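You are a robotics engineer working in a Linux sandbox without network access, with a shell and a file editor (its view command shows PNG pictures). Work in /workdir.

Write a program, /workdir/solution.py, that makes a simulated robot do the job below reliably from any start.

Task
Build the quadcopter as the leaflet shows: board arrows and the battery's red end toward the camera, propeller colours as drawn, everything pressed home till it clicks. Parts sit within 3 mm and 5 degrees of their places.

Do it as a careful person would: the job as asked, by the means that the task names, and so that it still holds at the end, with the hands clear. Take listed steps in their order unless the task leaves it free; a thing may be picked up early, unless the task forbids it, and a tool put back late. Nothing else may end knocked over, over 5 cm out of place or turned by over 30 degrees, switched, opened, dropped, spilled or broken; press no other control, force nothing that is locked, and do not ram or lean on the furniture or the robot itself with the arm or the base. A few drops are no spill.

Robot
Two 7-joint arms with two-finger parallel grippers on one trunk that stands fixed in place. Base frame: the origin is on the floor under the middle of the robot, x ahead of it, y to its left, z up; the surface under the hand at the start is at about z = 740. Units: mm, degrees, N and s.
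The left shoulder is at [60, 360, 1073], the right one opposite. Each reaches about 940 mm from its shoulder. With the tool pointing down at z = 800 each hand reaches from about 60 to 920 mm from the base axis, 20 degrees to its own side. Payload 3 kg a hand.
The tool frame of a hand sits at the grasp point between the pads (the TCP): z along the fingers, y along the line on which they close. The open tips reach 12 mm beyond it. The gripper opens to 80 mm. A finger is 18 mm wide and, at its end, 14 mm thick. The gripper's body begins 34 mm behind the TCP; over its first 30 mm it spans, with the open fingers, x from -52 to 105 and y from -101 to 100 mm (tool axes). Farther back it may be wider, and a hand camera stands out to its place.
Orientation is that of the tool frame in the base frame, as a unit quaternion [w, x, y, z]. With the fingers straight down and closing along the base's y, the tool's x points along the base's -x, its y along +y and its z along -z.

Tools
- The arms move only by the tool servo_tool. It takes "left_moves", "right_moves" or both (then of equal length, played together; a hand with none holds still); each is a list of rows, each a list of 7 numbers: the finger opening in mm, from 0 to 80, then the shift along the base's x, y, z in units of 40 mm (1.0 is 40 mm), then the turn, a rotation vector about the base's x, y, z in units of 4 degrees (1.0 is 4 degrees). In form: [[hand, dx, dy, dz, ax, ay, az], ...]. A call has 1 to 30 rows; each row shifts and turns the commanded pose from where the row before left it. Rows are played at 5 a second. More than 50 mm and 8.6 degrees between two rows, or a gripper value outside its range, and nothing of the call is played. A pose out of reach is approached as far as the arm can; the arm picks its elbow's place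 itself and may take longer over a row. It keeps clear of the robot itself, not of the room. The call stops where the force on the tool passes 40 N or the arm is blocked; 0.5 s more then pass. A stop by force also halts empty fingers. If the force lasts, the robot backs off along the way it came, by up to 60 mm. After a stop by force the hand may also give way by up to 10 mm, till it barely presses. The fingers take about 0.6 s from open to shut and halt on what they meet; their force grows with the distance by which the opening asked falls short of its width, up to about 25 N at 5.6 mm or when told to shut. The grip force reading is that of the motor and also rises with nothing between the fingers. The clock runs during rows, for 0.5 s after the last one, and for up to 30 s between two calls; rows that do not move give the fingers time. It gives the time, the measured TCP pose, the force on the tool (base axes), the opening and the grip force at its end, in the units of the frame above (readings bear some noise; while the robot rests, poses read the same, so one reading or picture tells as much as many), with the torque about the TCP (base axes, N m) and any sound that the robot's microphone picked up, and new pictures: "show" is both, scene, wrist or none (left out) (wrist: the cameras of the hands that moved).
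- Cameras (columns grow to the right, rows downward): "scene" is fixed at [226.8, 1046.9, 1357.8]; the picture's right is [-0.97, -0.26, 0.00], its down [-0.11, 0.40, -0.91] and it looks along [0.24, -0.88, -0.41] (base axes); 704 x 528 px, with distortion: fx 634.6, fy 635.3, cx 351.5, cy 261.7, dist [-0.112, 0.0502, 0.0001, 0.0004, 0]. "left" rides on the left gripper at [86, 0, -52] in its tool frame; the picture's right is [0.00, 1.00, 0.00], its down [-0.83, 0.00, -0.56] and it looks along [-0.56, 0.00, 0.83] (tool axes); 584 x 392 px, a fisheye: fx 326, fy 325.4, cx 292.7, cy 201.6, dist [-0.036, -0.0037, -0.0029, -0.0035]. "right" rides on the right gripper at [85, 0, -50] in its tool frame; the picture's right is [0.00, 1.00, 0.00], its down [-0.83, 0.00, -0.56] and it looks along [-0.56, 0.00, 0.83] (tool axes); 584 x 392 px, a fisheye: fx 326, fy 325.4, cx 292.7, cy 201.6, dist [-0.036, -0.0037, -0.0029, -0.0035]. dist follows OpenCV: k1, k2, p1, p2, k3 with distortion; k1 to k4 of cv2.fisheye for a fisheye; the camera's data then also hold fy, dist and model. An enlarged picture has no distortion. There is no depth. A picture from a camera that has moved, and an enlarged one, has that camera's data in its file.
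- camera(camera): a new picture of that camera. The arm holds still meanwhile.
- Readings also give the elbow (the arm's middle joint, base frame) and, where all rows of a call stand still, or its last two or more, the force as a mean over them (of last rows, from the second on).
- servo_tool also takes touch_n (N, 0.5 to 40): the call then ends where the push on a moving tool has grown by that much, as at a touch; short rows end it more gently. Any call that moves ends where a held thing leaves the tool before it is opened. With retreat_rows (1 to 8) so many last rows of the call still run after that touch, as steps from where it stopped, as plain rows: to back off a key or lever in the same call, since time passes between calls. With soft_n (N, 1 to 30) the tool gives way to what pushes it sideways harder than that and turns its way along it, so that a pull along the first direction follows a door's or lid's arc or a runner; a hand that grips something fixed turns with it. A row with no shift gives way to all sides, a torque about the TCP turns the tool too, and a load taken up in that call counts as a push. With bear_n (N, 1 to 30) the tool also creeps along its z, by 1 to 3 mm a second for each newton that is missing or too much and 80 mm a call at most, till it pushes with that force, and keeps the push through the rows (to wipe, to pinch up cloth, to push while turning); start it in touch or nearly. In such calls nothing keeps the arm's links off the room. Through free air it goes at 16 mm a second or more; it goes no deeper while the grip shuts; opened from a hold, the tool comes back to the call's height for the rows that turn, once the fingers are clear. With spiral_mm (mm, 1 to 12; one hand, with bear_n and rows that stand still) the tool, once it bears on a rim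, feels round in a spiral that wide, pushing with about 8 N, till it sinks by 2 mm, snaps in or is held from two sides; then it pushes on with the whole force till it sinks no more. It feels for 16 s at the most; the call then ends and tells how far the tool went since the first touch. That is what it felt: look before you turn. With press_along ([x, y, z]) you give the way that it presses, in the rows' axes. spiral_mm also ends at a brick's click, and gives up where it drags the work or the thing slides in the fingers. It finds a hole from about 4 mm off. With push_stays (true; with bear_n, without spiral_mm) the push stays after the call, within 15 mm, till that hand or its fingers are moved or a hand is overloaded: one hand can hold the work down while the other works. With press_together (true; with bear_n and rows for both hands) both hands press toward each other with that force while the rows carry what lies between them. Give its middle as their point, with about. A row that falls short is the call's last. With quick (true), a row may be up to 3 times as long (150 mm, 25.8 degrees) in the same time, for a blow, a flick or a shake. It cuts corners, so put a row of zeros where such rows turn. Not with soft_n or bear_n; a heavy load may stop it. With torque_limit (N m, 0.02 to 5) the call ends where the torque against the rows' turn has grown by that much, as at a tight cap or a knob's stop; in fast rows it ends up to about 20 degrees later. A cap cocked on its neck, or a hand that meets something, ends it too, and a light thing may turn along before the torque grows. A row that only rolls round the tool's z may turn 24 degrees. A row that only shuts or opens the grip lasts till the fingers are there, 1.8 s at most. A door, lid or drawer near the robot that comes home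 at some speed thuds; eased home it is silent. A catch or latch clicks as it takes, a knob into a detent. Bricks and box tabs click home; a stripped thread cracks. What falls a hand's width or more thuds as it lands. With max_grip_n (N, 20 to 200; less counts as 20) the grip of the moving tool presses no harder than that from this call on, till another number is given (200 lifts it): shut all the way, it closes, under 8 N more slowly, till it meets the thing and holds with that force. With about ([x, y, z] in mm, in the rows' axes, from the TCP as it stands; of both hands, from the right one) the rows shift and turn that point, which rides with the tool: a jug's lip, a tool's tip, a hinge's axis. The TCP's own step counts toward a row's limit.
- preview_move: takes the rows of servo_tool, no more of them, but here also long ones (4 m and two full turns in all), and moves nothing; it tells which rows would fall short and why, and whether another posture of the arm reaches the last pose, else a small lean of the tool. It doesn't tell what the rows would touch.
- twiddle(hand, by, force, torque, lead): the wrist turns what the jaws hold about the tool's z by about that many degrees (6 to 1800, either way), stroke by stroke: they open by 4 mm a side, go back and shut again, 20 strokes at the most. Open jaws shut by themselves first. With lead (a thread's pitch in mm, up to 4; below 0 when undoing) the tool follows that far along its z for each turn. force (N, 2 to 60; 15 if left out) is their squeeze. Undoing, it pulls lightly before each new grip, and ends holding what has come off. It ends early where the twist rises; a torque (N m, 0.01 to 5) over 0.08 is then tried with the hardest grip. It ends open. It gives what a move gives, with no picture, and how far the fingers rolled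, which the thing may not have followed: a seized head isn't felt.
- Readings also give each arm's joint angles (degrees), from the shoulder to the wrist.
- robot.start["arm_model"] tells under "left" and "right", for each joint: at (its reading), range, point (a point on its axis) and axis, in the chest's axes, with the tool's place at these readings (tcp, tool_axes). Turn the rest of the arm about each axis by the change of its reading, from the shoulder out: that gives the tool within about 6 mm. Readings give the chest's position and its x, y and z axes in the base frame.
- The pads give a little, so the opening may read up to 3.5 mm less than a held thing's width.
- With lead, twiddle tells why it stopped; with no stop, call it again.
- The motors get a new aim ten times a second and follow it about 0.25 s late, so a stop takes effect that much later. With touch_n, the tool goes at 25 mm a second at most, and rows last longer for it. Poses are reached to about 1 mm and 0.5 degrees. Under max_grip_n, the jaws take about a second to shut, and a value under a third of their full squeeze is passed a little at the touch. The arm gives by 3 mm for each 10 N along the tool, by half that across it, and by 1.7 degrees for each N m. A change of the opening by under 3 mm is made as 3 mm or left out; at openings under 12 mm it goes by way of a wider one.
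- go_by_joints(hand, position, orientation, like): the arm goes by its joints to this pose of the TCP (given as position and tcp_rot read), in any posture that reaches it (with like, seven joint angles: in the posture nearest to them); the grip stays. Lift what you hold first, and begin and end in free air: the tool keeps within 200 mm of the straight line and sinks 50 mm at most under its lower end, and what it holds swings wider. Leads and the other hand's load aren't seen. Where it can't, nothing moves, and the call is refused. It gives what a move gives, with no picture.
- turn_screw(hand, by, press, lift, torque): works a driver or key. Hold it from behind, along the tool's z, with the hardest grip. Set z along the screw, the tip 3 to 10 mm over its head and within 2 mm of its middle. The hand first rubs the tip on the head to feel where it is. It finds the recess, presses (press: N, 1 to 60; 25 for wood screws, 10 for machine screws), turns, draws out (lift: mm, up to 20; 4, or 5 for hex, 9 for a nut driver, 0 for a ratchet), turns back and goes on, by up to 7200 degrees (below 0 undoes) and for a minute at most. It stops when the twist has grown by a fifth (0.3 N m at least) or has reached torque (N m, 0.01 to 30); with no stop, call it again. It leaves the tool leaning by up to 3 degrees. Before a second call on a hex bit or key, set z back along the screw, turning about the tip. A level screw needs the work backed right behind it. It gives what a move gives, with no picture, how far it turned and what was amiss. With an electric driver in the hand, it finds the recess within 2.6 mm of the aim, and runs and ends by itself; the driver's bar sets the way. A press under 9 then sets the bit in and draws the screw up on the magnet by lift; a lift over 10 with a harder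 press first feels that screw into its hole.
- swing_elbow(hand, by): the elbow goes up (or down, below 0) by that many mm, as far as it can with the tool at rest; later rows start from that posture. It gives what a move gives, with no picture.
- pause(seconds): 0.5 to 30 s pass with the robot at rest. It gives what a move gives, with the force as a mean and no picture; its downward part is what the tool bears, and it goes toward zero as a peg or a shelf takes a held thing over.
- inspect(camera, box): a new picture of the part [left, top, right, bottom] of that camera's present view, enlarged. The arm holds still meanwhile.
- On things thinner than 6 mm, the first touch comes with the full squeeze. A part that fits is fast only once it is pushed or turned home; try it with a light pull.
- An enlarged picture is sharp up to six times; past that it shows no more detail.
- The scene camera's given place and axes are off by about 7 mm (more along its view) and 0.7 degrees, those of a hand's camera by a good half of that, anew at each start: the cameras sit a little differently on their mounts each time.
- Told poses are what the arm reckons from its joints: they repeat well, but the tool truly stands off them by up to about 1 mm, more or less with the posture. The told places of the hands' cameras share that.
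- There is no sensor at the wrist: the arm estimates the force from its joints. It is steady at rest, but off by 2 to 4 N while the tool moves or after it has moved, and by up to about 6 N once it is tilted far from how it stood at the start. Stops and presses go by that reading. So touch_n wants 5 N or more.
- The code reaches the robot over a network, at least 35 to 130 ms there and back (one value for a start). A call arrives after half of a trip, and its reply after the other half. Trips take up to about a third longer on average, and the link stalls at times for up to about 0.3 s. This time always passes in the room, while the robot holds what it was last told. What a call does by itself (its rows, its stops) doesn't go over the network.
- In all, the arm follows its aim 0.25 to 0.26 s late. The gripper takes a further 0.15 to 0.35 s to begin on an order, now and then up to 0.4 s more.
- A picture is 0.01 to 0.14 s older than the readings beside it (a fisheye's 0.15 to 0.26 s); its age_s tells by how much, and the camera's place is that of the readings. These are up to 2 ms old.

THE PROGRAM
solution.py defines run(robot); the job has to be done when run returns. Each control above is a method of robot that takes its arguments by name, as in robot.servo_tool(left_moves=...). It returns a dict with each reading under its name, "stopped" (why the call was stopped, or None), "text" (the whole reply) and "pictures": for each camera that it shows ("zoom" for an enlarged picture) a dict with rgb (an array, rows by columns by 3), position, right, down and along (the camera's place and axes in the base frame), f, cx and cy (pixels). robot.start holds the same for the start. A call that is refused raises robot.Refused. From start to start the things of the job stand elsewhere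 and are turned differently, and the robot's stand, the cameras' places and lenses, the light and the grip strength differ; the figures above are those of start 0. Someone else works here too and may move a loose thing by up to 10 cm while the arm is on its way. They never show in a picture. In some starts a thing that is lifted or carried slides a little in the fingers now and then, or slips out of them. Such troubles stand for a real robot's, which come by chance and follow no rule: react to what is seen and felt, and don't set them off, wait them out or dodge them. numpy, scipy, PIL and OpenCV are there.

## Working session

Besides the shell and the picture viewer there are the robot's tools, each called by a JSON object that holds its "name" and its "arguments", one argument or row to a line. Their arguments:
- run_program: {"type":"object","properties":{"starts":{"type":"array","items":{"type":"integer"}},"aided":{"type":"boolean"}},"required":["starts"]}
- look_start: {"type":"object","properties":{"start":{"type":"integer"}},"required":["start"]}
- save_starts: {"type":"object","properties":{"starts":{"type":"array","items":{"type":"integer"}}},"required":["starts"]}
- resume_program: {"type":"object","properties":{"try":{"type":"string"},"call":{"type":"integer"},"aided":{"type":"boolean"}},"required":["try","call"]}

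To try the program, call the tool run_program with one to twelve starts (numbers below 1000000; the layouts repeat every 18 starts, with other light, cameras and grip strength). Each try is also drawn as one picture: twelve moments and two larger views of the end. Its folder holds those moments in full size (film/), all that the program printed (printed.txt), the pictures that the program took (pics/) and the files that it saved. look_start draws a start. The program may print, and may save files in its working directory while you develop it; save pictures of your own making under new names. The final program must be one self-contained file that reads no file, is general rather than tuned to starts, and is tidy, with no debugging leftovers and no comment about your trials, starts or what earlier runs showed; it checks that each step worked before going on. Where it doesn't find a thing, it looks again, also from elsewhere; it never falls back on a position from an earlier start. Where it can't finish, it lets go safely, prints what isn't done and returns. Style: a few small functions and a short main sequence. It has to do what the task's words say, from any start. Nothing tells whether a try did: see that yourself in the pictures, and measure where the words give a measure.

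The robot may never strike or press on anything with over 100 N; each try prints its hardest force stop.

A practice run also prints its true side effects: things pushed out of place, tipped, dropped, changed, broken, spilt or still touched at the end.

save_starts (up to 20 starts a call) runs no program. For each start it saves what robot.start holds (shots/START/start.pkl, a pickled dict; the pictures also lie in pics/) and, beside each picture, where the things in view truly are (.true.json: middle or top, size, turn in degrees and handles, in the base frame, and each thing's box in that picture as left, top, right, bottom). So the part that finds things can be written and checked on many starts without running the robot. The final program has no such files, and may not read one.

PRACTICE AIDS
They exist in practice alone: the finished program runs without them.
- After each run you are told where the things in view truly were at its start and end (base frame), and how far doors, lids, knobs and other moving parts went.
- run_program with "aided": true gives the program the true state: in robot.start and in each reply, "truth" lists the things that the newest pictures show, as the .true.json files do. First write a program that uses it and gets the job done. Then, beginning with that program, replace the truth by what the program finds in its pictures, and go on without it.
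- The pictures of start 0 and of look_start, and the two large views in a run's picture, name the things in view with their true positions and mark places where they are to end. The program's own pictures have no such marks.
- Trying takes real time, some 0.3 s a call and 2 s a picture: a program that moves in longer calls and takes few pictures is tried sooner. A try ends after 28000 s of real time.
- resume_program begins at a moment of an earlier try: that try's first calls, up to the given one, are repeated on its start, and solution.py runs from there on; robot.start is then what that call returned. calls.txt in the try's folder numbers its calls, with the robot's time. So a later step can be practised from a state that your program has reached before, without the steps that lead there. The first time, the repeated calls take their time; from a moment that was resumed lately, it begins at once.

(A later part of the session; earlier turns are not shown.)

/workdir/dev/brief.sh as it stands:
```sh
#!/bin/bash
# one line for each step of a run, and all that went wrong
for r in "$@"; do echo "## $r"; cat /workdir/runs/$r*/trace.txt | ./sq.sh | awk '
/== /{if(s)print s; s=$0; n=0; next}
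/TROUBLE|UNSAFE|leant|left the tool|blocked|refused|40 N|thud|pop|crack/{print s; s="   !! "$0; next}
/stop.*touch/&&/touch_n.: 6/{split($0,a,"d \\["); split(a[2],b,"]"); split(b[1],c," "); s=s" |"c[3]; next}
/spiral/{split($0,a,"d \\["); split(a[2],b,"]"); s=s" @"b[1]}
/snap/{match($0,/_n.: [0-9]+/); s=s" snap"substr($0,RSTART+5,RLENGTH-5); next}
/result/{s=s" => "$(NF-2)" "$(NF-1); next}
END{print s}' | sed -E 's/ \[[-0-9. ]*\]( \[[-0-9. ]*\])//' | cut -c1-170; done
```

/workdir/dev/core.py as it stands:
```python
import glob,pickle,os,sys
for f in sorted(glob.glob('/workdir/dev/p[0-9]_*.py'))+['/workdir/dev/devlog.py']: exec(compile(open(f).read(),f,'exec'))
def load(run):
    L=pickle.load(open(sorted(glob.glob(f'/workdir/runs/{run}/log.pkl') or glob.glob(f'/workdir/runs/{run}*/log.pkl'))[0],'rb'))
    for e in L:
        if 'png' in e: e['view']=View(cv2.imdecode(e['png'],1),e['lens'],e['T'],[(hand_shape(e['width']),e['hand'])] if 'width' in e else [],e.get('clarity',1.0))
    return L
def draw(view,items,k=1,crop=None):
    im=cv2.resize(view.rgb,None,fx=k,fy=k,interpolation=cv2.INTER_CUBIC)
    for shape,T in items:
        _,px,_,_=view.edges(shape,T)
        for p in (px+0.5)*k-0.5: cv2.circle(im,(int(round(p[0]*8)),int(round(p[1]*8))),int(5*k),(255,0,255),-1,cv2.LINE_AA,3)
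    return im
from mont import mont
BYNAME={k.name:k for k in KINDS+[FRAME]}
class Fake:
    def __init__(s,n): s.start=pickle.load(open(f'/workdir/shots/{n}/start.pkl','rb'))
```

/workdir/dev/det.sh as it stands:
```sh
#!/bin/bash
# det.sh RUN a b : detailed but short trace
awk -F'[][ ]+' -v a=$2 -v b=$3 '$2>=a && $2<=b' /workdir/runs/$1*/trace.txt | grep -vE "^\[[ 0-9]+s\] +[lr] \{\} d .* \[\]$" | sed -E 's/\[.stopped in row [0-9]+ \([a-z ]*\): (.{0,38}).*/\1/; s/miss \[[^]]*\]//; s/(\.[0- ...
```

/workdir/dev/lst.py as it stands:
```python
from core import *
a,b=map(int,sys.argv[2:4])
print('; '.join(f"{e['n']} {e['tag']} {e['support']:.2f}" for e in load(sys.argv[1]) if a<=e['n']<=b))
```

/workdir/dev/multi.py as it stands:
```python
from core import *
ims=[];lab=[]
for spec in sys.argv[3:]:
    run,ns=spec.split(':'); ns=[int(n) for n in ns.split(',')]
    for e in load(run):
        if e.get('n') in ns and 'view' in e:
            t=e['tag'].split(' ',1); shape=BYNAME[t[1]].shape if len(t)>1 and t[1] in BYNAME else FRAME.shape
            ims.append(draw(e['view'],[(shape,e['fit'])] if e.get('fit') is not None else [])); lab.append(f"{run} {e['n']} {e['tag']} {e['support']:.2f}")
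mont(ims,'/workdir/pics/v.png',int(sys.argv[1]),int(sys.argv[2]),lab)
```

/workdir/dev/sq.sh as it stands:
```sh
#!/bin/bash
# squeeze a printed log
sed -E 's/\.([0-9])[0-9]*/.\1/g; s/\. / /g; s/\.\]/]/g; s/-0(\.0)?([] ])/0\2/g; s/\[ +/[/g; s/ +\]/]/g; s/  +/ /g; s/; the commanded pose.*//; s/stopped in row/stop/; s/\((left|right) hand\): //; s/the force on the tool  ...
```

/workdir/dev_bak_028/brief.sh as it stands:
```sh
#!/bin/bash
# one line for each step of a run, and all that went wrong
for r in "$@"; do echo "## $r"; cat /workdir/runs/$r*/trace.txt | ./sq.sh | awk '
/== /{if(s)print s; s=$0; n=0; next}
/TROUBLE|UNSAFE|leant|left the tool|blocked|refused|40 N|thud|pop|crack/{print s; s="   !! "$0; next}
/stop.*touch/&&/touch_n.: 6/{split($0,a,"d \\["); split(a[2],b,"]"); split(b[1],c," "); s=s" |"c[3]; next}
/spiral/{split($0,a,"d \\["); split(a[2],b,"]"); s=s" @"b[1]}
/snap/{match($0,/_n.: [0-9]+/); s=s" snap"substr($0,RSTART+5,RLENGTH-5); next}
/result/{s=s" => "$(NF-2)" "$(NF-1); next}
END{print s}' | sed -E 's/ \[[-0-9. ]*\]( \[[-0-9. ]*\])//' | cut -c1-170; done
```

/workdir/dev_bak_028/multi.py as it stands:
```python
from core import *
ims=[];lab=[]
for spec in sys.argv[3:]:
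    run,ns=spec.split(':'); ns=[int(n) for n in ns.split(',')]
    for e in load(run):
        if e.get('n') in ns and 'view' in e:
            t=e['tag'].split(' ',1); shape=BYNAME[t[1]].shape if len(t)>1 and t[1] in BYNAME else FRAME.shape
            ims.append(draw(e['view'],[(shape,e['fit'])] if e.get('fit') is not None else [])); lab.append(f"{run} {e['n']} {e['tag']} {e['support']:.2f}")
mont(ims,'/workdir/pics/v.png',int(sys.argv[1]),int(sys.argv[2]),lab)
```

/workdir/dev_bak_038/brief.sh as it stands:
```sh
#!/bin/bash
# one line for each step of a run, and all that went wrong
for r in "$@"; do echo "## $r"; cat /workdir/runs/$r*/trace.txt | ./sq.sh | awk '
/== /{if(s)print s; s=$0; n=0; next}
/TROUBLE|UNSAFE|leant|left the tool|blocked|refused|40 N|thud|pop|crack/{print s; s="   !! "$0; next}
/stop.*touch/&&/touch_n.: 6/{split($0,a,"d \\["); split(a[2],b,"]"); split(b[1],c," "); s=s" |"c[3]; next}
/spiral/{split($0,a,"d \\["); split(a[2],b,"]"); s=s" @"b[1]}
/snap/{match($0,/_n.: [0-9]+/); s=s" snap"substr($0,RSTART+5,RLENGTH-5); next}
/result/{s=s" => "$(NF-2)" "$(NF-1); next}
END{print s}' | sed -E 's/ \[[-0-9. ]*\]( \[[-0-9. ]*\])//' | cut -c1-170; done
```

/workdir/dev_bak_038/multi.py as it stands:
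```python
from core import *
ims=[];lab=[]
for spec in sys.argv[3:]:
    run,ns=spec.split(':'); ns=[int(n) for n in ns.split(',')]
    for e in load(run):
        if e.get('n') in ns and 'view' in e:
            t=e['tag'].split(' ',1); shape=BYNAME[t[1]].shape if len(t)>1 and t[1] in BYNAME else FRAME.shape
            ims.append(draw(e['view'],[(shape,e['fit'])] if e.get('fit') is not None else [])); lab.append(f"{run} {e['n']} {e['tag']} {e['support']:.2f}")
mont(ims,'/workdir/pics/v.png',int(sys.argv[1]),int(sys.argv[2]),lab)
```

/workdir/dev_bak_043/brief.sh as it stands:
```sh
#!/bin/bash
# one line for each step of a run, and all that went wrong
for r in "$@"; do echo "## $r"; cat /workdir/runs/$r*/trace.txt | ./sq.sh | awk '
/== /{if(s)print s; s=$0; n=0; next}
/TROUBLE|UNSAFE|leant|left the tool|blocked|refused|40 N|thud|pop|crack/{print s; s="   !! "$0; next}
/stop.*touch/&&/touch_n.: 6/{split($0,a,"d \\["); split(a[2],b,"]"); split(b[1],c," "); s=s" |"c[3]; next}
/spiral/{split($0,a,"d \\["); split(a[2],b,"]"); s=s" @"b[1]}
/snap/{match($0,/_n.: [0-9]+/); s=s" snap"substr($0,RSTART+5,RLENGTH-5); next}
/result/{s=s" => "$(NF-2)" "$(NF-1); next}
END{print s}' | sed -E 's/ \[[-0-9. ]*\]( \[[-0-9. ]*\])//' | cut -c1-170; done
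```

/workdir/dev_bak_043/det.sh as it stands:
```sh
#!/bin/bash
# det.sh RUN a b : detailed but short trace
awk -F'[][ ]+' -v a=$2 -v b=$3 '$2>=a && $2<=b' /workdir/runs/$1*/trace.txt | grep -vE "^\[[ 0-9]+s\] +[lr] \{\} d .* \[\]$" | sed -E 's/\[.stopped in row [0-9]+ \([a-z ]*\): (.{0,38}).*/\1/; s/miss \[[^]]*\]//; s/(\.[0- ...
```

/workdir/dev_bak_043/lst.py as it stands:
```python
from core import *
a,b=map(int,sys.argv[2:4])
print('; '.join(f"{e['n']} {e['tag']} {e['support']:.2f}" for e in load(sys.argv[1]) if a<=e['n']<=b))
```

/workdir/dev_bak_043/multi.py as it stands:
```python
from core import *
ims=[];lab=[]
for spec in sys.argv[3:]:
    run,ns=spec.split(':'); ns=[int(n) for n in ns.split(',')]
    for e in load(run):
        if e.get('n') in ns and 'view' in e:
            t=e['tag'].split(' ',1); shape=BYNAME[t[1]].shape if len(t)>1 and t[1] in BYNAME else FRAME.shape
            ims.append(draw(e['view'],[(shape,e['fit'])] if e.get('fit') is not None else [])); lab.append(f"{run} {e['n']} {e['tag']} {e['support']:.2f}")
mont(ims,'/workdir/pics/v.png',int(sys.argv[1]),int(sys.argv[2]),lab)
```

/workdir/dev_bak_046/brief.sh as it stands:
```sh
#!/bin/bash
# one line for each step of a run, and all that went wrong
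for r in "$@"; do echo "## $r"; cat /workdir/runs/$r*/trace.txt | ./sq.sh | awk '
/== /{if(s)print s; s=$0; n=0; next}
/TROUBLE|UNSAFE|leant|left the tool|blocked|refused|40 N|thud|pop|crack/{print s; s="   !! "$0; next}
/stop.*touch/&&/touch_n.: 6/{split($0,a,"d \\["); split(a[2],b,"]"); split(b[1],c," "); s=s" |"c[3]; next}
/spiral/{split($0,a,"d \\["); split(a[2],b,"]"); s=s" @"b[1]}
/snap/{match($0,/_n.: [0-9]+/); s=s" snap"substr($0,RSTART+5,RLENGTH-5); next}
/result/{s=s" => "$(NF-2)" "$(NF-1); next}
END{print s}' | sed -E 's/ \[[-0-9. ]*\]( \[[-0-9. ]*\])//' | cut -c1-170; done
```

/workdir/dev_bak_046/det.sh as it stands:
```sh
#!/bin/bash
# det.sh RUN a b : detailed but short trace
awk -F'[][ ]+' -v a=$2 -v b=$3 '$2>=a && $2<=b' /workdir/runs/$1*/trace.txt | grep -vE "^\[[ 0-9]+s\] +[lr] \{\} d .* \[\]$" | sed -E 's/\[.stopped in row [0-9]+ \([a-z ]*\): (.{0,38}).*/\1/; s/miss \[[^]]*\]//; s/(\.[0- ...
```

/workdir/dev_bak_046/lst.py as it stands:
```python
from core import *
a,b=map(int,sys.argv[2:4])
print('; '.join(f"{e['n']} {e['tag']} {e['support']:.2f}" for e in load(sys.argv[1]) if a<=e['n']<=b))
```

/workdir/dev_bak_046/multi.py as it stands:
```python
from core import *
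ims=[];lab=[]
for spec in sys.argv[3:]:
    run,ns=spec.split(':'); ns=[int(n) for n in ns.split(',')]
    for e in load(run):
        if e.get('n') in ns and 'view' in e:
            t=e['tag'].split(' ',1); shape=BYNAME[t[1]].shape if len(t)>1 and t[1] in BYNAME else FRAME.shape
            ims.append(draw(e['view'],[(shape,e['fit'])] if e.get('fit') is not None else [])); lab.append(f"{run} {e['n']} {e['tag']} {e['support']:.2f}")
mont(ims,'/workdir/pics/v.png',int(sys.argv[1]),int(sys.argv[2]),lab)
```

{"name": "run_program", "arguments": {
  "starts": [1116,1117,1118,1121,1122,1124,1127,1129,1130,1131]
}}

```text
start 1116: the program ran to its end; ended at 849 s after 550 calls; force stops 1, the hardest at 40 N; side effects: none; picture: runs/047_start1116/film.png
truly, at the start (base frame, mm): quadcopter frame middle [571.0, -24.0, 760.0], turned -84.0 degrees; green motor board middle [414.0, 39.0, 745.0], turned -166.0 degrees; purple flight board middle [607.0, -401.0, 745.0], turned 17.0 degrees; black camera middle [451.0, -240.0, 751.0], turned 149.0 degrees; yellow flight battery middle [411.0, 232.0, 750.0], turned -171.0 degrees; red canopy middle [740.0, -101.0, 755.0], turned -164.0 degrees; white aerial middle [494.0, 136.0, 747.0], turned 47.0 degrees; quadcopter motor middle [543.0, -319.0, 754.0], turned -175.0 degrees; quadcopter motor middle [413.0, -54.0, 754.0], turned 86.0 degrees; quadcopter motor middle [589.0, -291.0, 754.0], turned -85.0 degrees; quadcopter motor middle [542.0, 294.0, 754.0], turned -130.0 degrees; orange propeller middle [701.0, -263.0, 768.0], turned -85.0 degrees; orange propeller middle [655.0, 175.0, 768.0], turned -95.0 degrees; blue propeller middle [756.0, -261.0, 768.0], turned -86.0 degrees; blue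 propeller middle [710.0, 175.0, 768.0], turned -92.0 degrees; long peg board middle [710.0, 175.0, 755.0], turned -90.0 degrees
truly, at the end (base frame, mm): quadcopter frame middle [567.0, -22.0, 760.0], turned -84.0 degrees; green motor board middle [571.0, -56.0, 761.0], turned -84.0 degrees; purple flight board middle [571.0, -56.0, 771.0], turned -84.0 degrees; black camera middle [576.0, -107.0, 767.0], turned -84.0 degrees; yellow flight battery middle [564.0, 13.0, 767.0], turned -84.0 degrees; red canopy middle [571.0, -56.0, 772.0], turned -84.0 degrees; white aerial middle [559.0, 64.0, 793.0], turned 59.0 degrees; quadcopter motor middle [494.0, -109.0, 771.0], turned -155.0 degrees; quadcopter motor middle [479.0, 40.0, 771.0], turned 86.0 degrees; quadcopter motor middle [642.0, 57.0, 771.0], turned -71.0 degrees; quadcopter motor middle [657.0, -92.0, 771.0], turned -161.0 degrees; orange propeller middle [479.0, 40.0, 781.0], turned -86.0 degrees; orange propeller middle [657.0, -92.0, 781.0], turned -84.0 degrees; blue propeller middle [642.0, 57.0, 781.0], turned -85.0 degrees; blue propeller middle [494.0, -109.0, 781.0], turned -84.0 degrees; blue receiver box middle [549.0, 421.0, 748.0], turned 8.0 degrees
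The quadcopter is built.
cpu 113

start 1117: the program ran to its end; ended at 1000 s after 603 calls; force stops 0; side effects: none; picture: runs/047_start1117/film.png
truly, at the start (base frame, mm): quadcopter frame middle [684.0, -27.0, 760.0], turned -84.0 degrees; green motor board middle [503.0, -122.0, 745.0], turned 130.0 degrees; purple flight board middle [822.0, -188.0, 745.0], turned -145.0 degrees; black camera middle [567.0, -215.0, 751.0], turned -2.0 degrees; yellow flight battery middle [645.0, 138.0, 750.0], turned 107.0 degrees; red canopy middle [688.0, -399.0, 755.0], turned 84.0 degrees; white aerial middle [869.0, 12.0, 747.0], turned 129.0 degrees; quadcopter motor middle [565.0, -333.0, 754.0], turned 94.0 degrees; quadcopter motor middle [750.0, 115.0, 754.0], turned 21.0 degrees; quadcopter motor middle [510.0, -25.0, 754.0], turned -99.0 degrees; quadcopter motor middle [861.0, 117.0, 754.0], turned 112.0 degrees; orange propeller middle [683.0, -229.0, 768.0], turned -86.0 degrees; orange propeller middle [626.0, 332.0, 768.0], turned -81.0 degrees; blue propeller middle [738.0, -229.0, 768.0], turned -87.0 degrees; blue propeller middle [679.0, 346.0, 768.0], turned -78.0 degrees; long peg board middle [679.0, 346.0, 755.0], turned -76.0 degrees
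truly, at the end (base frame, mm): quadcopter frame middle [682.0, -21.0, 760.0], turned -83.0 degrees; green motor board middle [687.0, -54.0, 761.0], turned -83.0 degrees; purple flight board middle [687.0, -54.0, 771.0], turned -83.0 degrees; black camera middle [693.0, -106.0, 767.0], turned -83.0 degrees; yellow flight battery middle [678.0, 14.0, 767.0], turned -83.0 degrees; red canopy middle [687.0, -54.0, 772.0], turned 97.0 degrees; white aerial middle [671.0, 66.0, 793.0], turned 72.0 degrees; quadcopter motor middle [592.0, 39.0, 771.0], turned 125.0 degrees; quadcopter motor middle [755.0, 60.0, 771.0], turned 19.0 degrees; quadcopter motor middle [611.0, -110.0, 771.0], turned -96.0 degrees; quadcopter motor middle [774.0, -89.0, 771.0], turned 100.0 degrees; orange propeller middle [774.0, -89.0, 781.0], turned -83.0 degrees; orange propeller middle [592.0, 39.0, 781.0], turned -86.0 degrees; blue propeller middle [755.0, 60.0, 781.0], turned -84.0 degrees; blue propeller middle [611.0, -110.0, 781.0], turned -82.0 degrees; blue receiver box middle [649.0, 471.0, 748.0], turned 8.0 degrees
Trouble: the hand was stopped on its way
The quadcopter is built.
cpu 131

start 1118: the program ran to its end; ended at 864 s after 572 calls; force stops 0; side effects: none; picture: runs/047_start1118/film.png
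truly, at the start (base frame, mm): quadcopter frame middle [657.0, 54.0, 760.0], turned -91.0 degrees; green motor board middle [549.0, -87.0, 745.0], turned -84.0 degrees; purple flight board middle [615.0, -196.0, 745.0], turned 134.0 degrees; black camera middle [512.0, -262.0, 751.0], turned -114.0 degrees; yellow flight battery middle [547.0, 227.0, 750.0], turned -38.0 degrees; red canopy middle [709.0, -343.0, 755.0], turned 11.0 degrees; white aerial middle [801.0, 83.0, 747.0], turned 176.0 degrees; quadcopter motor middle [504.0, 67.0, 754.0], turned -150.0 degrees; quadcopter motor middle [510.0, 156.0, 754.0], turned 94.0 degrees; quadcopter motor middle [456.0, -35.0, 754.0], turned -58.0 degrees; quadcopter motor middle [549.0, 304.0, 754.0], turned 67.0 degrees; orange propeller middle [719.0, -148.0, 768.0], turned -96.0 degrees; orange propeller middle [674.0, 304.0, 768.0], turned -100.0 degrees; blue propeller middle [773.0, -158.0, 768.0], turned -97.0 degrees; blue propeller middle [728.0, 300.0, 768.0], turned -97.0 degrees; short peg board middle [746.0, -153.0, 755.0], turned -100.0 degrees
truly, at the end (base frame, mm): quadcopter frame middle [652.0, 50.0, 760.0], turned -91.0 degrees; green motor board middle [652.0, 17.0, 761.0], turned -91.0 degrees; purple flight board middle [652.0, 16.0, 771.0], turned -91.0 degrees; black camera middle [651.0, -35.0, 767.0], turned -91.0 degrees; yellow flight battery middle [653.0, 86.0, 767.0], turned -91.0 degrees; red canopy middle [652.0, 16.0, 772.0], turned 90.0 degrees; white aerial middle [653.0, 137.0, 793.0], turned 125.0 degrees; quadcopter motor middle [733.0, -30.0, 771.0], turned -161.0 degrees; quadcopter motor middle [735.0, 120.0, 771.0], turned 117.0 degrees; quadcopter motor middle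 [571.0, 122.0, 771.0], turned -37.0 degrees; quadcopter motor middle [569.0, -28.0, 771.0], turned 57.0 degrees; orange propeller middle [733.0, -30.0, 781.0], turned -91.0 degrees; orange propeller middle [571.0, 122.0, 781.0], turned -89.0 degrees; blue propeller middle [569.0, -28.0, 781.0], turned -91.0 degrees; blue propeller middle [735.0, 120.0, 781.0], turned -90.0 degrees
Trouble: the camera has moved
The quadcopter is built.
cpu 116

start 1121: the program ran to its end; ended at 850 s after 546 calls; force stops 0; side effects: none; picture: runs/047_start1121/film.png
truly, at the start (base frame, mm): quadcopter frame middle [641.0, -48.0, 760.0], turned -95.0 degrees; green motor board middle [609.0, -198.0, 745.0], turned 26.0 degrees; purple flight board middle [624.0, -288.0, 745.0], turned -14.0 degrees; black camera middle [795.0, -62.0, 751.0], turned 28.0 degrees; yellow flight battery middle [554.0, 125.0, 750.0], turned 2.0 degrees; red canopy middle [794.0, -174.0, 755.0], turned -83.0 degrees; white aerial middle [532.0, 252.0, 747.0], turned 114.0 degrees; quadcopter motor middle [496.0, 24.0, 754.0], turned 77.0 degrees; quadcopter motor middle [696.0, 115.0, 754.0], turned 147.0 degrees; quadcopter motor middle [546.0, -246.0, 754.0], turned 174.0 degrees; quadcopter motor middle [487.0, -26.0, 754.0], turned 13.0 degrees; orange propeller middle [705.0, -311.0, 768.0], turned -86.0 degrees; orange propeller middle [679.0, 238.0, 768.0], turned -107.0 degrees; blue propeller middle [760.0, -311.0, 768.0], turned -87.0 degrees; blue propeller middle [733.0, 227.0, 768.0], turned -104.0 degrees; blue receiver box middle [649.0, 371.0, 748.0], turned 8.0 degrees
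truly, at the end (base frame, mm): quadcopter frame middle [641.0, -51.0, 760.0], turned -95.0 degrees; green motor board middle [638.0, -85.0, 761.0], turned -95.0 degrees; purple flight board middle [638.0, -85.0, 771.0], turned -95.0 degrees; black camera middle [633.0, -136.0, 767.0], turned -95.0 degrees; yellow flight battery middle [643.0, -16.0, 767.0], turned -95.0 degrees; red canopy middle [638.0, -85.0, 772.0], turned -95.0 degrees; white aerial middle [648.0, 36.0, 793.0], turned 70.0 degrees; quadcopter motor middle [552.0, -123.0, 771.0], turned 67.0 degrees; quadcopter motor middle [728.0, 13.0, 771.0], turned 137.0 degrees; quadcopter motor middle [565.0, 27.0, 771.0], turned 180.0 degrees; quadcopter motor middle [716.0, -137.0, 771.0], turned -10.0 degrees; orange propeller middle [716.0, -137.0, 781.0], turned -95.0 degrees; orange propeller middle [565.0, 27.0, 781.0], turned -95.0 degrees; blue propeller middle [552.0, -123.0, 781.0], turned -94.0 degrees; blue propeller middle [728.0, 13.0, 781.0], turned -94.0 degrees; brown mailer right front ear middle [521.0, 550.0, 741.0], turned to -0.0 degrees (shut 90.0, open 0.0)
truly, parts that move: brown mailer right front ear turns from 90 (shut) to 0 (open) degrees: -0 at the start, -0 to -0 on the way, -0 at the end
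Trouble: the canopy has moved
The quadcopter is built.
cpu 124

start 1122: the program ran to its end; ended at 983 s after 586 calls; force stops 1, the hardest at 40 N; side effects: none; picture: runs/047_start1122/film.png
truly, at the start (base frame, mm): quadcopter frame middle [545.0, 15.0, 760.0], turned -90.0 degrees; green motor board middle [393.0, 24.0, 745.0], turned -46.0 degrees; purple flight board middle [700.0, -73.0, 745.0], turned -75.0 degrees; black camera middle [391.0, -158.0, 751.0], turned 124.0 degrees; yellow flight battery middle [417.0, 255.0, 750.0], turned -171.0 degrees; red canopy middle [387.0, -328.0, 755.0], turned -29.0 degrees; white aerial middle [419.0, 377.0, 747.0], turned 166.0 degrees; quadcopter motor middle [341.0, -117.0, 754.0], turned -35.0 degrees; quadcopter motor middle [677.0, 29.0, 754.0], turned -163.0 degrees; quadcopter motor middle [494.0, -266.0, 754.0], turned 92.0 degrees; quadcopter motor middle [443.0, 194.0, 754.0], turned -160.0 degrees; orange propeller middle [586.0, -250.0, 768.0], turned -61.0 degrees; orange propeller middle [571.0, 243.0, 768.0], turned -107.0 degrees; blue propeller middle [636.0, -227.0, 768.0], turned -62.0 degrees; blue propeller middle [625.0, 231.0, 768.0], turned -104.0 degrees; short peg board middle [611.0, -239.0, 755.0], turned -65.0 degrees
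truly, at the end (base frame, mm): quadcopter frame middle [546.0, 11.0, 760.0], turned -92.0 degrees; green motor board middle [544.0, -23.0, 761.0], turned -92.0 degrees; purple flight board middle [544.0, -23.0, 771.0], turned -93.0 degrees; black camera middle [542.0, -75.0, 767.0], turned -93.0 degrees; yellow flight battery middle [547.0, 46.0, 767.0], turned -93.0 degrees; red canopy middle [544.0, -23.0, 772.0], turned 87.0 degrees; white aerial middle [550.0, 98.0, 793.0], turned 83.0 degrees; quadcopter motor middle [631.0, 78.0, 771.0], turned -3.0 degrees; quadcopter motor middle [461.0, -65.0, 771.0], turned 147.0 degrees; quadcopter motor middle [467.0, 85.0, 771.0], turned 114.0 degrees; quadcopter motor middle [624.0, -72.0, 771.0], turned -180.0 degrees; orange propeller middle [467.0, 85.0, 781.0], turned -93.0 degrees; orange propeller middle [624.0, -72.0, 781.0], turned -92.0 degrees; blue propeller middle [631.0, 78.0, 781.0], turned -89.0 degrees; blue propeller middle [461.0, -65.0, 781.0], turned -92.0 degrees; blue receiver box middle [499.0, 471.0, 748.0], turned 8.0 degrees
The quadcopter is built.
cpu 117

start 1124: the program ran to its end; ended at 911 s after 593 calls; force stops 0; side effects: none; picture: runs/047_start1124/film.png
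truly, at the start (base frame, mm): quadcopter frame middle [654.0, 85.0, 760.0], turned 29.0 degrees; green motor board middle [558.0, -126.0, 745.0], turned -147.0 degrees; purple flight board middle [847.0, -27.0, 745.0], turned 47.0 degrees; black camera middle [486.0, -2.0, 751.0], turned 153.0 degrees; yellow flight battery middle [865.0, 375.0, 750.0], turned 165.0 degrees; red canopy middle [688.0, -256.0, 755.0], turned -126.0 degrees; white aerial middle [816.0, 143.0, 747.0], turned -75.0 degrees; quadcopter motor middle [511.0, -346.0, 754.0], turned 101.0 degrees; quadcopter motor middle [611.0, 262.0, 754.0], turned -1.0 degrees; quadcopter motor middle [569.0, -192.0, 754.0], turned 171.0 degrees; quadcopter motor middle [483.0, 87.0, 754.0], turned 147.0 degrees; orange propeller middle [672.0, -131.0, 768.0], turned -81.0 degrees; orange propeller middle [620.0, 365.0, 768.0], turned -92.0 degrees; blue propeller middle [727.0, -127.0, 768.0], turned -82.0 degrees; blue propeller middle [675.0, 367.0, 768.0], turned -89.0 degrees; long peg board middle [675.0, 367.0, 755.0], turned -87.0 degrees
truly, at the end (base frame, mm): quadcopter frame middle [649.0, 84.0, 760.0], turned 29.0 degrees; green motor board middle [679.0, 101.0, 761.0], turned 29.0 degrees; purple flight board middle [679.0, 101.0, 771.0], turned 29.0 degrees; black camera middle [724.0, 126.0, 767.0], turned 29.0 degrees; yellow flight battery middle [618.0, 67.0, 767.0], turned 29.0 degrees; red canopy middle [679.0, 101.0, 772.0], turned -151.0 degrees; white aerial middle [573.0, 42.0, 793.0], turned -129.0 degrees; quadcopter motor middle [678.0, 194.0, 771.0], turned 70.0 degrees; quadcopter motor middle [758.0, 51.0, 771.0], turned -12.0 degrees; quadcopter motor middle [627.0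, -22.0, 771.0], turned 179.0 degrees; quadcopter motor middle [547.0, 122.0, 771.0], turned 141.0 degrees; orange propeller middle [627.0, -22.0, 781.0], turned -152.0 degrees; orange propeller middle [678.0, 194.0, 781.0], turned -152.0 degrees; blue propeller middle [547.0, 122.0, 781.0], turned -152.0 degrees; blue propeller middle [758.0, 51.0, 781.0], turned -151.0 degrees
The quadcopter is built.
cpu 128

start 1127: the program ran to its end; ended at 903 s after 574 calls; force stops 0; side effects: none; picture: runs/047_start1127/film.png
truly, at the start (base frame, mm): quadcopter frame middle [597.0, 110.0, 760.0], turned 110.0 degrees; green motor board middle [376.0, -207.0, 745.0], turned -154.0 degrees; purple flight board middle [372.0, -109.0, 745.0], turned 77.0 degrees; black camera middle [481.0, -249.0, 751.0], turned 171.0 degrees; yellow flight battery middle [414.0, 211.0, 750.0], turned -44.0 degrees; red canopy middle [455.0, -141.0, 755.0], turned 61.0 degrees; white aerial middle [409.0, 316.0, 747.0], turned -4.0 degrees; quadcopter motor middle [395.0, 106.0, 754.0], turned -77.0 degrees; quadcopter motor middle [376.0, -31.0, 754.0], turned -168.0 degrees; quadcopter motor middle [380.0, -286.0, 754.0], turned 148.0 degrees; quadcopter motor middle [345.0, 234.0, 754.0], turned -110.0 degrees; orange propeller middle [551.0, -133.0, 768.0], turned -106.0 degrees; orange propeller middle [485.0, 381.0, 768.0], turned -100.0 degrees; blue propeller middle [603.0, -152.0, 768.0], turned -107.0 degrees; blue propeller middle [540.0, 377.0, 768.0], turned -97.0 degrees; short peg board middle [577.0, -142.0, 755.0], turned -110.0 degrees
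truly, at the end (base frame, mm): quadcopter frame middle [602.0, 107.0, 760.0], turned 110.0 degrees; green motor board middle [590.0, 139.0, 761.0], turned 111.0 degrees; purple flight board middle [590.0, 139.0, 771.0], turned 110.0 degrees; black camera middle [572.0, 187.0, 767.0], turned 110.0 degrees; yellow flight battery middle [614.0, 74.0, 767.0], turned 110.0 degrees; red canopy middle [590.0, 139.0, 772.0], turned 111.0 degrees; white aerial middle [632.0, 26.0, 793.0], turned -156.0 degrees; quadcopter motor middle [550.0, 12.0, 771.0], turned -81.0 degrees; quadcopter motor middle [498.0, 153.0, 771.0], turned -131.0 degrees; quadcopter motor middle [704.0, 69.0, 771.0], turned -76.0 degrees; quadcopter motor middle [651.0, 210.0, 771.0], turned -154.0 degrees; orange propeller middle [498.0, 153.0, 781.0], turned -70.0 degrees; orange propeller middle [704.0, 69.0, 781.0], turned 110.0 degrees; blue propeller middle [651.0, 210.0, 781.0], turned -69.0 degrees; blue propeller middle [550.0, 12.0, 781.0], turned 109.0 degrees; long peg board middle [542.0, 376.0, 755.0], turned -95.0 degrees
The quadcopter is built.
cpu 121

start 1129: the program ran to its end; ended at 912 s after 585 calls; force stops 0; side effects: none; picture: runs/047_start1129/film.png
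truly, at the start (base frame, mm): quadcopter frame middle [569.0, 94.0, 760.0], turned -90.0 degrees; green motor board middle [486.0, -83.0, 745.0], turned 70.0 degrees; purple flight board middle [397.0, -301.0, 745.0], turned 114.0 degrees; black camera middle [434.0, 41.0, 751.0], turned 130.0 degrees; yellow flight battery middle [413.0, 121.0, 750.0], turned -143.0 degrees; red canopy middle [569.0, -343.0, 755.0], turned -130.0 degrees; white aerial middle [756.0, 296.0, 747.0], turned 117.0 degrees; quadcopter motor middle [427.0, -182.0, 754.0], turned 74.0 degrees; quadcopter motor middle [421.0, 347.0, 754.0], turned -120.0 degrees; quadcopter motor middle [569.0, -48.0, 754.0], turned -11.0 degrees; quadcopter motor middle [657.0, 256.0, 754.0], turned -4.0 degrees; orange propeller middle [591.0, -154.0, 768.0], turned -108.0 degrees; orange propeller middle [521.0, 392.0, 768.0], turned -112.0 degrees; blue propeller middle [642.0, -175.0, 768.0], turned -109.0 degrees; blue propeller middle [574.0, 375.0, 768.0], turned -109.0 degrees; long peg board middle [574.0, 375.0, 755.0], turned -107.0 degrees
truly, at the end (base frame, mm): quadcopter frame middle [567.0, 91.0, 760.0], turned -90.0 degrees; green motor board middle [567.0, 57.0, 761.0], turned -90.0 degrees; purple flight board middle [567.0, 57.0, 771.0], turned -90.0 degrees; black camera middle [568.0, 6.0, 767.0], turned -90.0 degrees; yellow flight battery middle [567.0, 127.0, 767.0], turned -90.0 degrees; red canopy middle [567.0, 57.0, 772.0], turned -90.0 degrees; white aerial middle [567.0, 178.0, 793.0], turned 176.0 degrees; quadcopter motor middle [649.0, 162.0, 771.0], turned 177.0 degrees; quadcopter motor middle [485.0, 162.0, 771.0], turned 150.0 degrees; quadcopter motor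 middle [486.0, 12.0, 771.0], turned 10.0 degrees; quadcopter motor middle [650.0, 12.0, 771.0], turned -22.0 degrees; orange propeller middle [650.0, 12.0, 781.0], turned -90.0 degrees; orange propeller middle [485.0, 162.0, 781.0], turned 89.0 degrees; blue propeller middle [486.0, 12.0, 781.0], turned -90.0 degrees; blue propeller middle [649.0, 162.0, 781.0], turned -88.0 degrees; long peg board middle [575.0, 375.0, 755.0], turned -107.0 degrees
Trouble: the green board has moved
The quadcopter is built.
cpu 117

start 1130: the program ran to its end; ended at 930 s after 603 calls; force stops 0; side effects: none; picture: runs/047_start1130/film.png
truly, at the start (base frame, mm): quadcopter frame middle [633.0, -55.0, 760.0], turned 171.0 degrees; green motor board middle [515.0, -237.0, 745.0], turned 29.0 degrees; purple flight board middle [563.0, -524.0, 745.0], turned 0.0 degrees; black camera middle [554.0, -301.0, 751.0], turned -165.0 degrees; yellow flight battery middle [807.0, -127.0, 750.0], turned 148.0 degrees; red canopy middle [569.0, -383.0, 755.0], turned 165.0 degrees; white aerial middle [865.0, 185.0, 754.0], turned 37.0 degrees; quadcopter motor middle [587.0, -229.0, 754.0], turned 135.0 degrees; quadcopter motor middle [600.0, 217.0, 754.0], turned -42.0 degrees; quadcopter motor middle [643.0, -244.0, 754.0], turned 2.0 degrees; quadcopter motor middle [801.0, 52.0, 754.0], turned 165.0 degrees; orange propeller middle [709.0, -317.0, 768.0], turned -94.0 degrees; orange propeller middle [724.0, 236.0, 768.0], turned -109.0 degrees; blue propeller middle [764.0, -324.0, 768.0], turned -95.0 degrees; blue propeller middle [777.0, 223.0, 768.0], turned -106.0 degrees; blue receiver box middle [649.0, 371.0, 748.0], turned 8.0 degrees
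truly, at the end (base frame, mm): quadcopter frame middle [633.0, -49.0, 760.0], turned 171.0 degrees; purple flight board middle [600.0, -44.0, 771.0], turned 171.0 degrees; black camera middle [549.0, -36.0, 767.0], turned 171.0 degrees; yellow flight battery middle [668.0, -55.0, 767.0], turned 171.0 degrees; red canopy middle [600.0, -44.0, 772.0], turned 171.0 degrees; white aerial middle [719.0, -63.0, 793.0], turned -53.0 degrees; quadcopter motor middle [543.0, -118.0, 771.0], turned 146.0 degrees; quadcopter motor middle [716.0, 21.0, 771.0], turned -46.0 degrees; quadcopter motor middle [691.0, -141.0, 771.0], turned 12.0 degrees; quadcopter motor middle [568.0, 44.0, 771.0], turned 120.0 degrees; orange propeller middle [543.0, -118.0, 781.0], turned 171.0 degrees; orange propeller middle [716.0, 21.0, 781.0], turned -7.0 degrees; blue propeller middle [568.0, 44.0, 781.0], turned -8.0 degrees; blue propeller middle [691.0, -141.0, 781.0], turned -11.0 degrees; brown mailer right front ear middle [521.0, 551.0, 741.0], turned to -0.0 degrees (shut 90.0, open 0.0); brown mailer right inner wall middle [599.0, 481.0, 741.0], turned to -0.0 degrees (shut 90.0, open 0.0)
truly, parts that move: brown mailer right front ear turns from 90 (shut) to 0 (open) degrees: -0 at the start, -0 to -0 on the way, -0 at the end; brown mailer right inner wall turns from 90 (shut) to 0 (open) degrees: -0 at the start, -0 to -0 on the way, -0 at the end
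Trouble: something is in the way of the fingers
Trouble: something is in the way of the fingers
The quadcopter is built.
cpu 129

start 1131: the program ran to its end; ended at 2493 s after 740 calls; force stops 0; side effects: none; picture: runs/047_start1131/film.png
truly, at the start (base frame, mm): quadcopter frame middle [652.0, 39.0, 760.0], turned -97.0 degrees; green motor board middle [837.0, -188.0, 745.0], turned 47.0 degrees; purple flight board middle [514.0, -181.0, 745.0], turned -88.0 degrees; black camera middle [684.0, -310.0, 751.0], turned -27.0 degrees; yellow flight battery middle [613.0, 232.0, 750.0], turned 42.0 degrees; red canopy middle [536.0, -364.0, 755.0], turned 104.0 degrees; white aerial middle [636.0, 288.0, 747.0], turned -110.0 degrees; quadcopter motor middle [494.0, -239.0, 754.0], turned -115.0 degrees; quadcopter motor middle [834.0, 92.0, 754.0], turned 76.0 degrees; quadcopter motor middle [498.0, 49.0, 754.0], turned -138.0 degrees; quadcopter motor middle [500.0, 133.0, 754.0], turned -18.0 degrees; orange propeller middle [689.0, -205.0, 768.0], turned -86.0 degrees; orange propeller middle [749.0, 285.0, 768.0], turned -110.0 degrees; blue propeller middle [744.0, -205.0, 768.0], turned -87.0 degrees; blue propeller middle [802.0, 271.0, 768.0], turned -107.0 degrees; short peg board middle [717.0, -205.0, 755.0], turned -90.0 degrees
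truly, at the end (base frame, mm): quadcopter frame middle [625.0, 28.0, 760.0], turned -103.0 degrees; black camera middle [606.0, -56.0, 767.0], turned -102.0 degrees; yellow flight battery middle [633.0, 62.0, 767.0], turned -103.0 degrees; red canopy middle [618.0, -5.0, 772.0], turned -102.0 degrees; white aerial middle [644.0, 113.0, 793.0], turned 100.0 degrees; quadcopter motor middle [688.0, -67.0, 771.0], turned -116.0 degrees; quadcopter motor middle [720.0, 79.0, 771.0], turned 43.0 degrees; quadcopter motor middle [528.0, -31.0, 771.0], turned -148.0 degrees; quadcopter motor middle [560.0, 115.0, 771.0], turned -28.0 degrees; orange propeller middle [688.0, -67.0, 781.0], turned -103.0 degrees; orange propeller middle [560.0, 115.0, 781.0], turned -103.0 degrees; blue propeller middle [528.0, -31.0, 781.0], turned -103.0 degrees; blue propeller middle [720.0, 79.0, 781.0], turned -64.0 degrees; blue receiver box middle [649.0, 471.0, 748.0], turned 8.0 degrees
Trouble: the green board has moved
Trouble: the frame has moved
Trouble: the frame is nowhere to be seen
The quadcopter is built.
cpu 1562
```

```bash
cd /workdir/dev; ./brief.sh 047_start1131; grep -n "sweep\|blades" /workdir/runs/047_start1131/trace.txt | cut -c1-200
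```

```text
## 047_start1131
[56 79s] == relay green board 60 right lean 0 0
   !! [58 84s] TROUBLE the green board has moved [837.6 -187.9]
[63 89s] == relay green board 48 right lean 0 0 |
[77 116s] == green board 14 right |1.3 => False 0
[107 158s] == purple board 21 right |1.3 |2.6 snap15 => True 0
[137 197s] == camera 4 right |4.1 @1.4 4.6 1.1 snap15 => True 0
[172 258s] == battery 5 left |5.3 @-2.9 0.3 0.5 snap23 => True 0
[209 329s] == canopy 24 right |2.5 snap23 => True 0
[244 383s] == motor 0 right |4.2 |2.0 snap23 => True 0
[276 426s] == motor 0 right |0.7 |2.4 snap23 => True 0
[310 470s] == motor 9 right |2.4 snap23 => True 0
[344 516s] == motor 25 left |1.6 snap15 => True 0
[375 561s] == relay aerial 138 left lean 0 0 |
[389 587s] == aerial 114 left |1.0 snap15 => True 0
[428 647s] == blue propeller 13 right |6.7 |2.0 snap23 => True 0
[464 701s] == orange propeller 14 right |3.0 snap23 => True 0
[502 752s] == blue propeller 45 left |7.1 snap8
   !! [537 811s] TROUBLE the frame has moved [649.4 34.4]
   !! [611 1612s] TROUBLE the frame is nowhere to be seen [649.4 34.4] => True 0
[699 2414s] == orange propeller 45 left |7.0 @-2.2 0.6 0.7 |0.7 snap15 => True 0
291:[453   684s]    blades blue propeller 0.92 [-0.17 -0.02  1.09 -0.07  0.08  0.68]
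314:[491   735s]    blades orange propeller 0.91 [  0.39  -0.5    1.72 179.83  -0.13   0.42]
338:[529   792s]    blades blue propeller 0.87 [-0.75 -0.38  0.81 40.92  0.07 -0.22]
339:[529   792s] sweep 41 13 left [790.43  88.99 784.96 -68.26   0.     0.  ] [758.79  50.27 784.96 -68.26   0.     0.  ]
344:[535   808s]    blades blue propeller 0.29 [ 1.53 -0.06  1.59 22.12 -0.58  0.11]
434:[724  2459s]    blades orange propeller 0.87 [-0.43  0.08  1.57 39.9  -0.17  0.4 ]
435:[724  2459s] sweep 40 11 left [517.26 139.66 784.8  -42.61   0.     0.  ] [560.82 164.2  784.82 -42.61   0.     0.  ]
440:[730  2474s]    blades orange propeller 0.91 [ 0.99  0.94  1.71 -1.25 -0.81  1.32]
```

```bash
cd /workdir/dev; ./det.sh 047_start1131 515 560; python3 lst.py 047_start1131 520 700 | cut -c1-2500
```

```text
[515] frame 0.7 [1.2 0.7 0.0 0.1 -0.1 0. ]
[517] load blue propeller 0.7 [-0.0 0.0 0. -0. -0.0 0.0]
[518] frame 0.7 [-0.1 0.2 -0.0 0.0 0. -0.0]
[522] l {'touch_n': 6} d [-0.2 0.0 7.1] F [-3.1 0.1 -2.3] w 14.1 the force on the tool changed by as mu
[523] l {'bear_n': 8} d [0.4 -0.5 -0.2] F [-4.8 2. 7.6] w 14.1 ['heard: snap']
[524] frame 0.8 [0.1 0.8 0.1 -0.5 -0. 0.0]
[527] frame 0.7 [0.0 -0.2 -0.0 -0.0 0.0 -0.0]
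[528] seat blue propeller 0.8 [0.6 -0.1 0.6 0.9 0.0 0.2]
[529] blades blue propeller 0.8 [-0.7 -0.3 0.8 40.9 0.0 -0.2]
[529] sweep 41 13 left [790.4 88.9 784.9 -68.2 0. 0. ] [758.7 50.2 784.9 -68.2 0. 0. ]
[531] frame 0.8 [0.1 0.3 0.3 -0.0 -0.0 0.0]
[532] l {'touch_n': 9} d [31.9 38.6 -0.0] F [-2.7 0.9 0.4] w 0.0
[533] l {'touch_n': 9} d [0.0 -0.3 0.2] F [0.4 0.3 -0.1] w 0.0
[535] blades blue propeller 0.2 [1.5 -0.0 1.5 22.1 -0.5 0.1]
[535] press left 6 [741.4 96.8 798.4 -68.3 0. 0. ]
[537] frame 0.4 [1.2 -20.2 10.1 -3.0 0.1 -0.1 ]
[537] TROUBLE the frame has moved [649.4 34.4]
[540] frame 0.3 [14.1 -20.9 0.4 -0.4 -0.1 0.1]
[542] spot frame 0.2 [880.6 23. 740.0 44.9 -0.1 -0.1 ]
[543] spot frame 0.3 [285.9 0.7 739.9 29.7 0. 0. ]
[544] spot frame 0.3 [396.4 53.5 739.9 14.6 -0.1 -0.1]
[547] spot frame 0.2 [451.6 -224.8 739.8 111.8 -0. 0. ]
[548] spot frame 0.2 [1001.3 -15.0 740.1 -0.5 -0.1 -0.0]
[549] spot frame 0.2 [878.9 42.6 739.8 -134.3 -0.1 -0.2 ]
[552] spot frame 0.3 [373.1 -220.2 740.0 -172.8 0.0 -0.0]
[555] spot frame 0.3 [421.0 -14.1 739.9 -89.8 -0.0 0.0]
[558] spot frame 0.2 [430.6 -67.2 740.1 90.0 -0.0 0.1]
[559] spot frame 0.3 [921.4 -28.3 739.9 -68.0 -0.0 0.0]
[560] walk left 6 9 5 [611.2 289.2 1095.2 -0.0 10.3 -0.0] [64.7 13.3 -62.8 104.5 12.4 80.1 -1.7] [7.4 6.6 -0.6 104.7 1.4 78.9 6.4]
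524 frame 0.84; 527 frame 0.79; 528 seat blue propeller 0.88; 529 blades blue propeller 0.87; 531 frame 0.82; 535 blades blue propeller 0.29; 537 frame 0.41; 540 frame 0.36; 541 survey 0.00; 542 spot frame 0.25; 543 spot frame 0.35; 544 spot frame 0.32; 546 survey 0.00; 547 spot frame 0.28; 548 spot frame 0.27; 549 spot frame 0.24; 551 survey 0.00; 552 spot frame 0.30; 554 survey 0.00; 555 spot frame 0.31; 557 survey 0.00; 558 spot frame 0.29; 559 spot frame 0.32; 566 survey 0.00; 567 spot frame 0.21; 568 spot frame 0.22; 569 spot frame 0.19; 571 survey 0.00; 572 spot frame 0.24; 574 survey 0.00; 575 spot frame 0.31; 576 spot frame 0.47; 578 survey 0.00; 579 spot frame 0.21; 580 spot frame 0.20; 581 spot frame 0.23; 584 survey 0.00; 585 spot frame 0.29; 586 spot frame 0.28; 587 spot frame 0.24; 589 survey 0.00; 590 spot frame 0.31; 592 survey 0.00; 593 spot frame 0.31; 595 survey 0.00; 596 spot frame 0.32; 599 survey 0.00; 600 spot frame 0.29; 601 spot frame 0.20; 602 spot frame 0.21; 604 survey 0.00; 605 spot frame 0.24; 607 survey 0.00; 608 spot frame 0.53; 610 survey 0.00; 611 spot frame 0.23; 614 survey 0.00; 615 spot frame 0.26; 616 spot frame 0.27; 617 spot frame 0.28; 619 survey 0.00; 620 spot frame 0.30; 622 survey 0.00; 623 spot frame 0.32; 625 survey 0.00; 626 spot frame 0.27; 629 survey 0.00; 630 spot frame 0.23; 631 spot frame 0.21; 632 spot frame 0.23; 634 survey 0.00; 635 spot frame 0.23; 637 survey 0.00; 638 spot frame 0.32; 639 spot frame 0.51; 641 survey 0.00; 642 spot frame 0.22; 643 spot frame 0.20; 644 spot frame 0.22; 647 survey 0.00; 648 spot frame 0.30; 649 spot frame 0.27; 650 spot frame 0.25; 652 survey 0.00; 653 spot frame 0.32; 655 survey 0.00; 656 spot frame 0.30; 658 survey 0.00; 659 spot frame 0.32; 662 survey 0.00; 663 spot frame 0.29; 664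 spot frame 0.19; 665 spot frame 0.19; 667 survey 0.00; 668 spot frame 0.24; 670 survey 0.00; 671 spot frame 0.64; 674 survey 0.00; 676 survey 0.00; 678 survey 0.00; 680 survey 0.00; 683 survey 0.00; 685 survey 0.00; 687 survey 0.00; 689 survey 0.00; 692 frame 0.79; 699 frame 0.79
```

```bash
cd /workdir/dev; python3 multi.py 3 400 047_start1131:529,531,535,537,540,541,576,608,671
```

```text
(no output)
```

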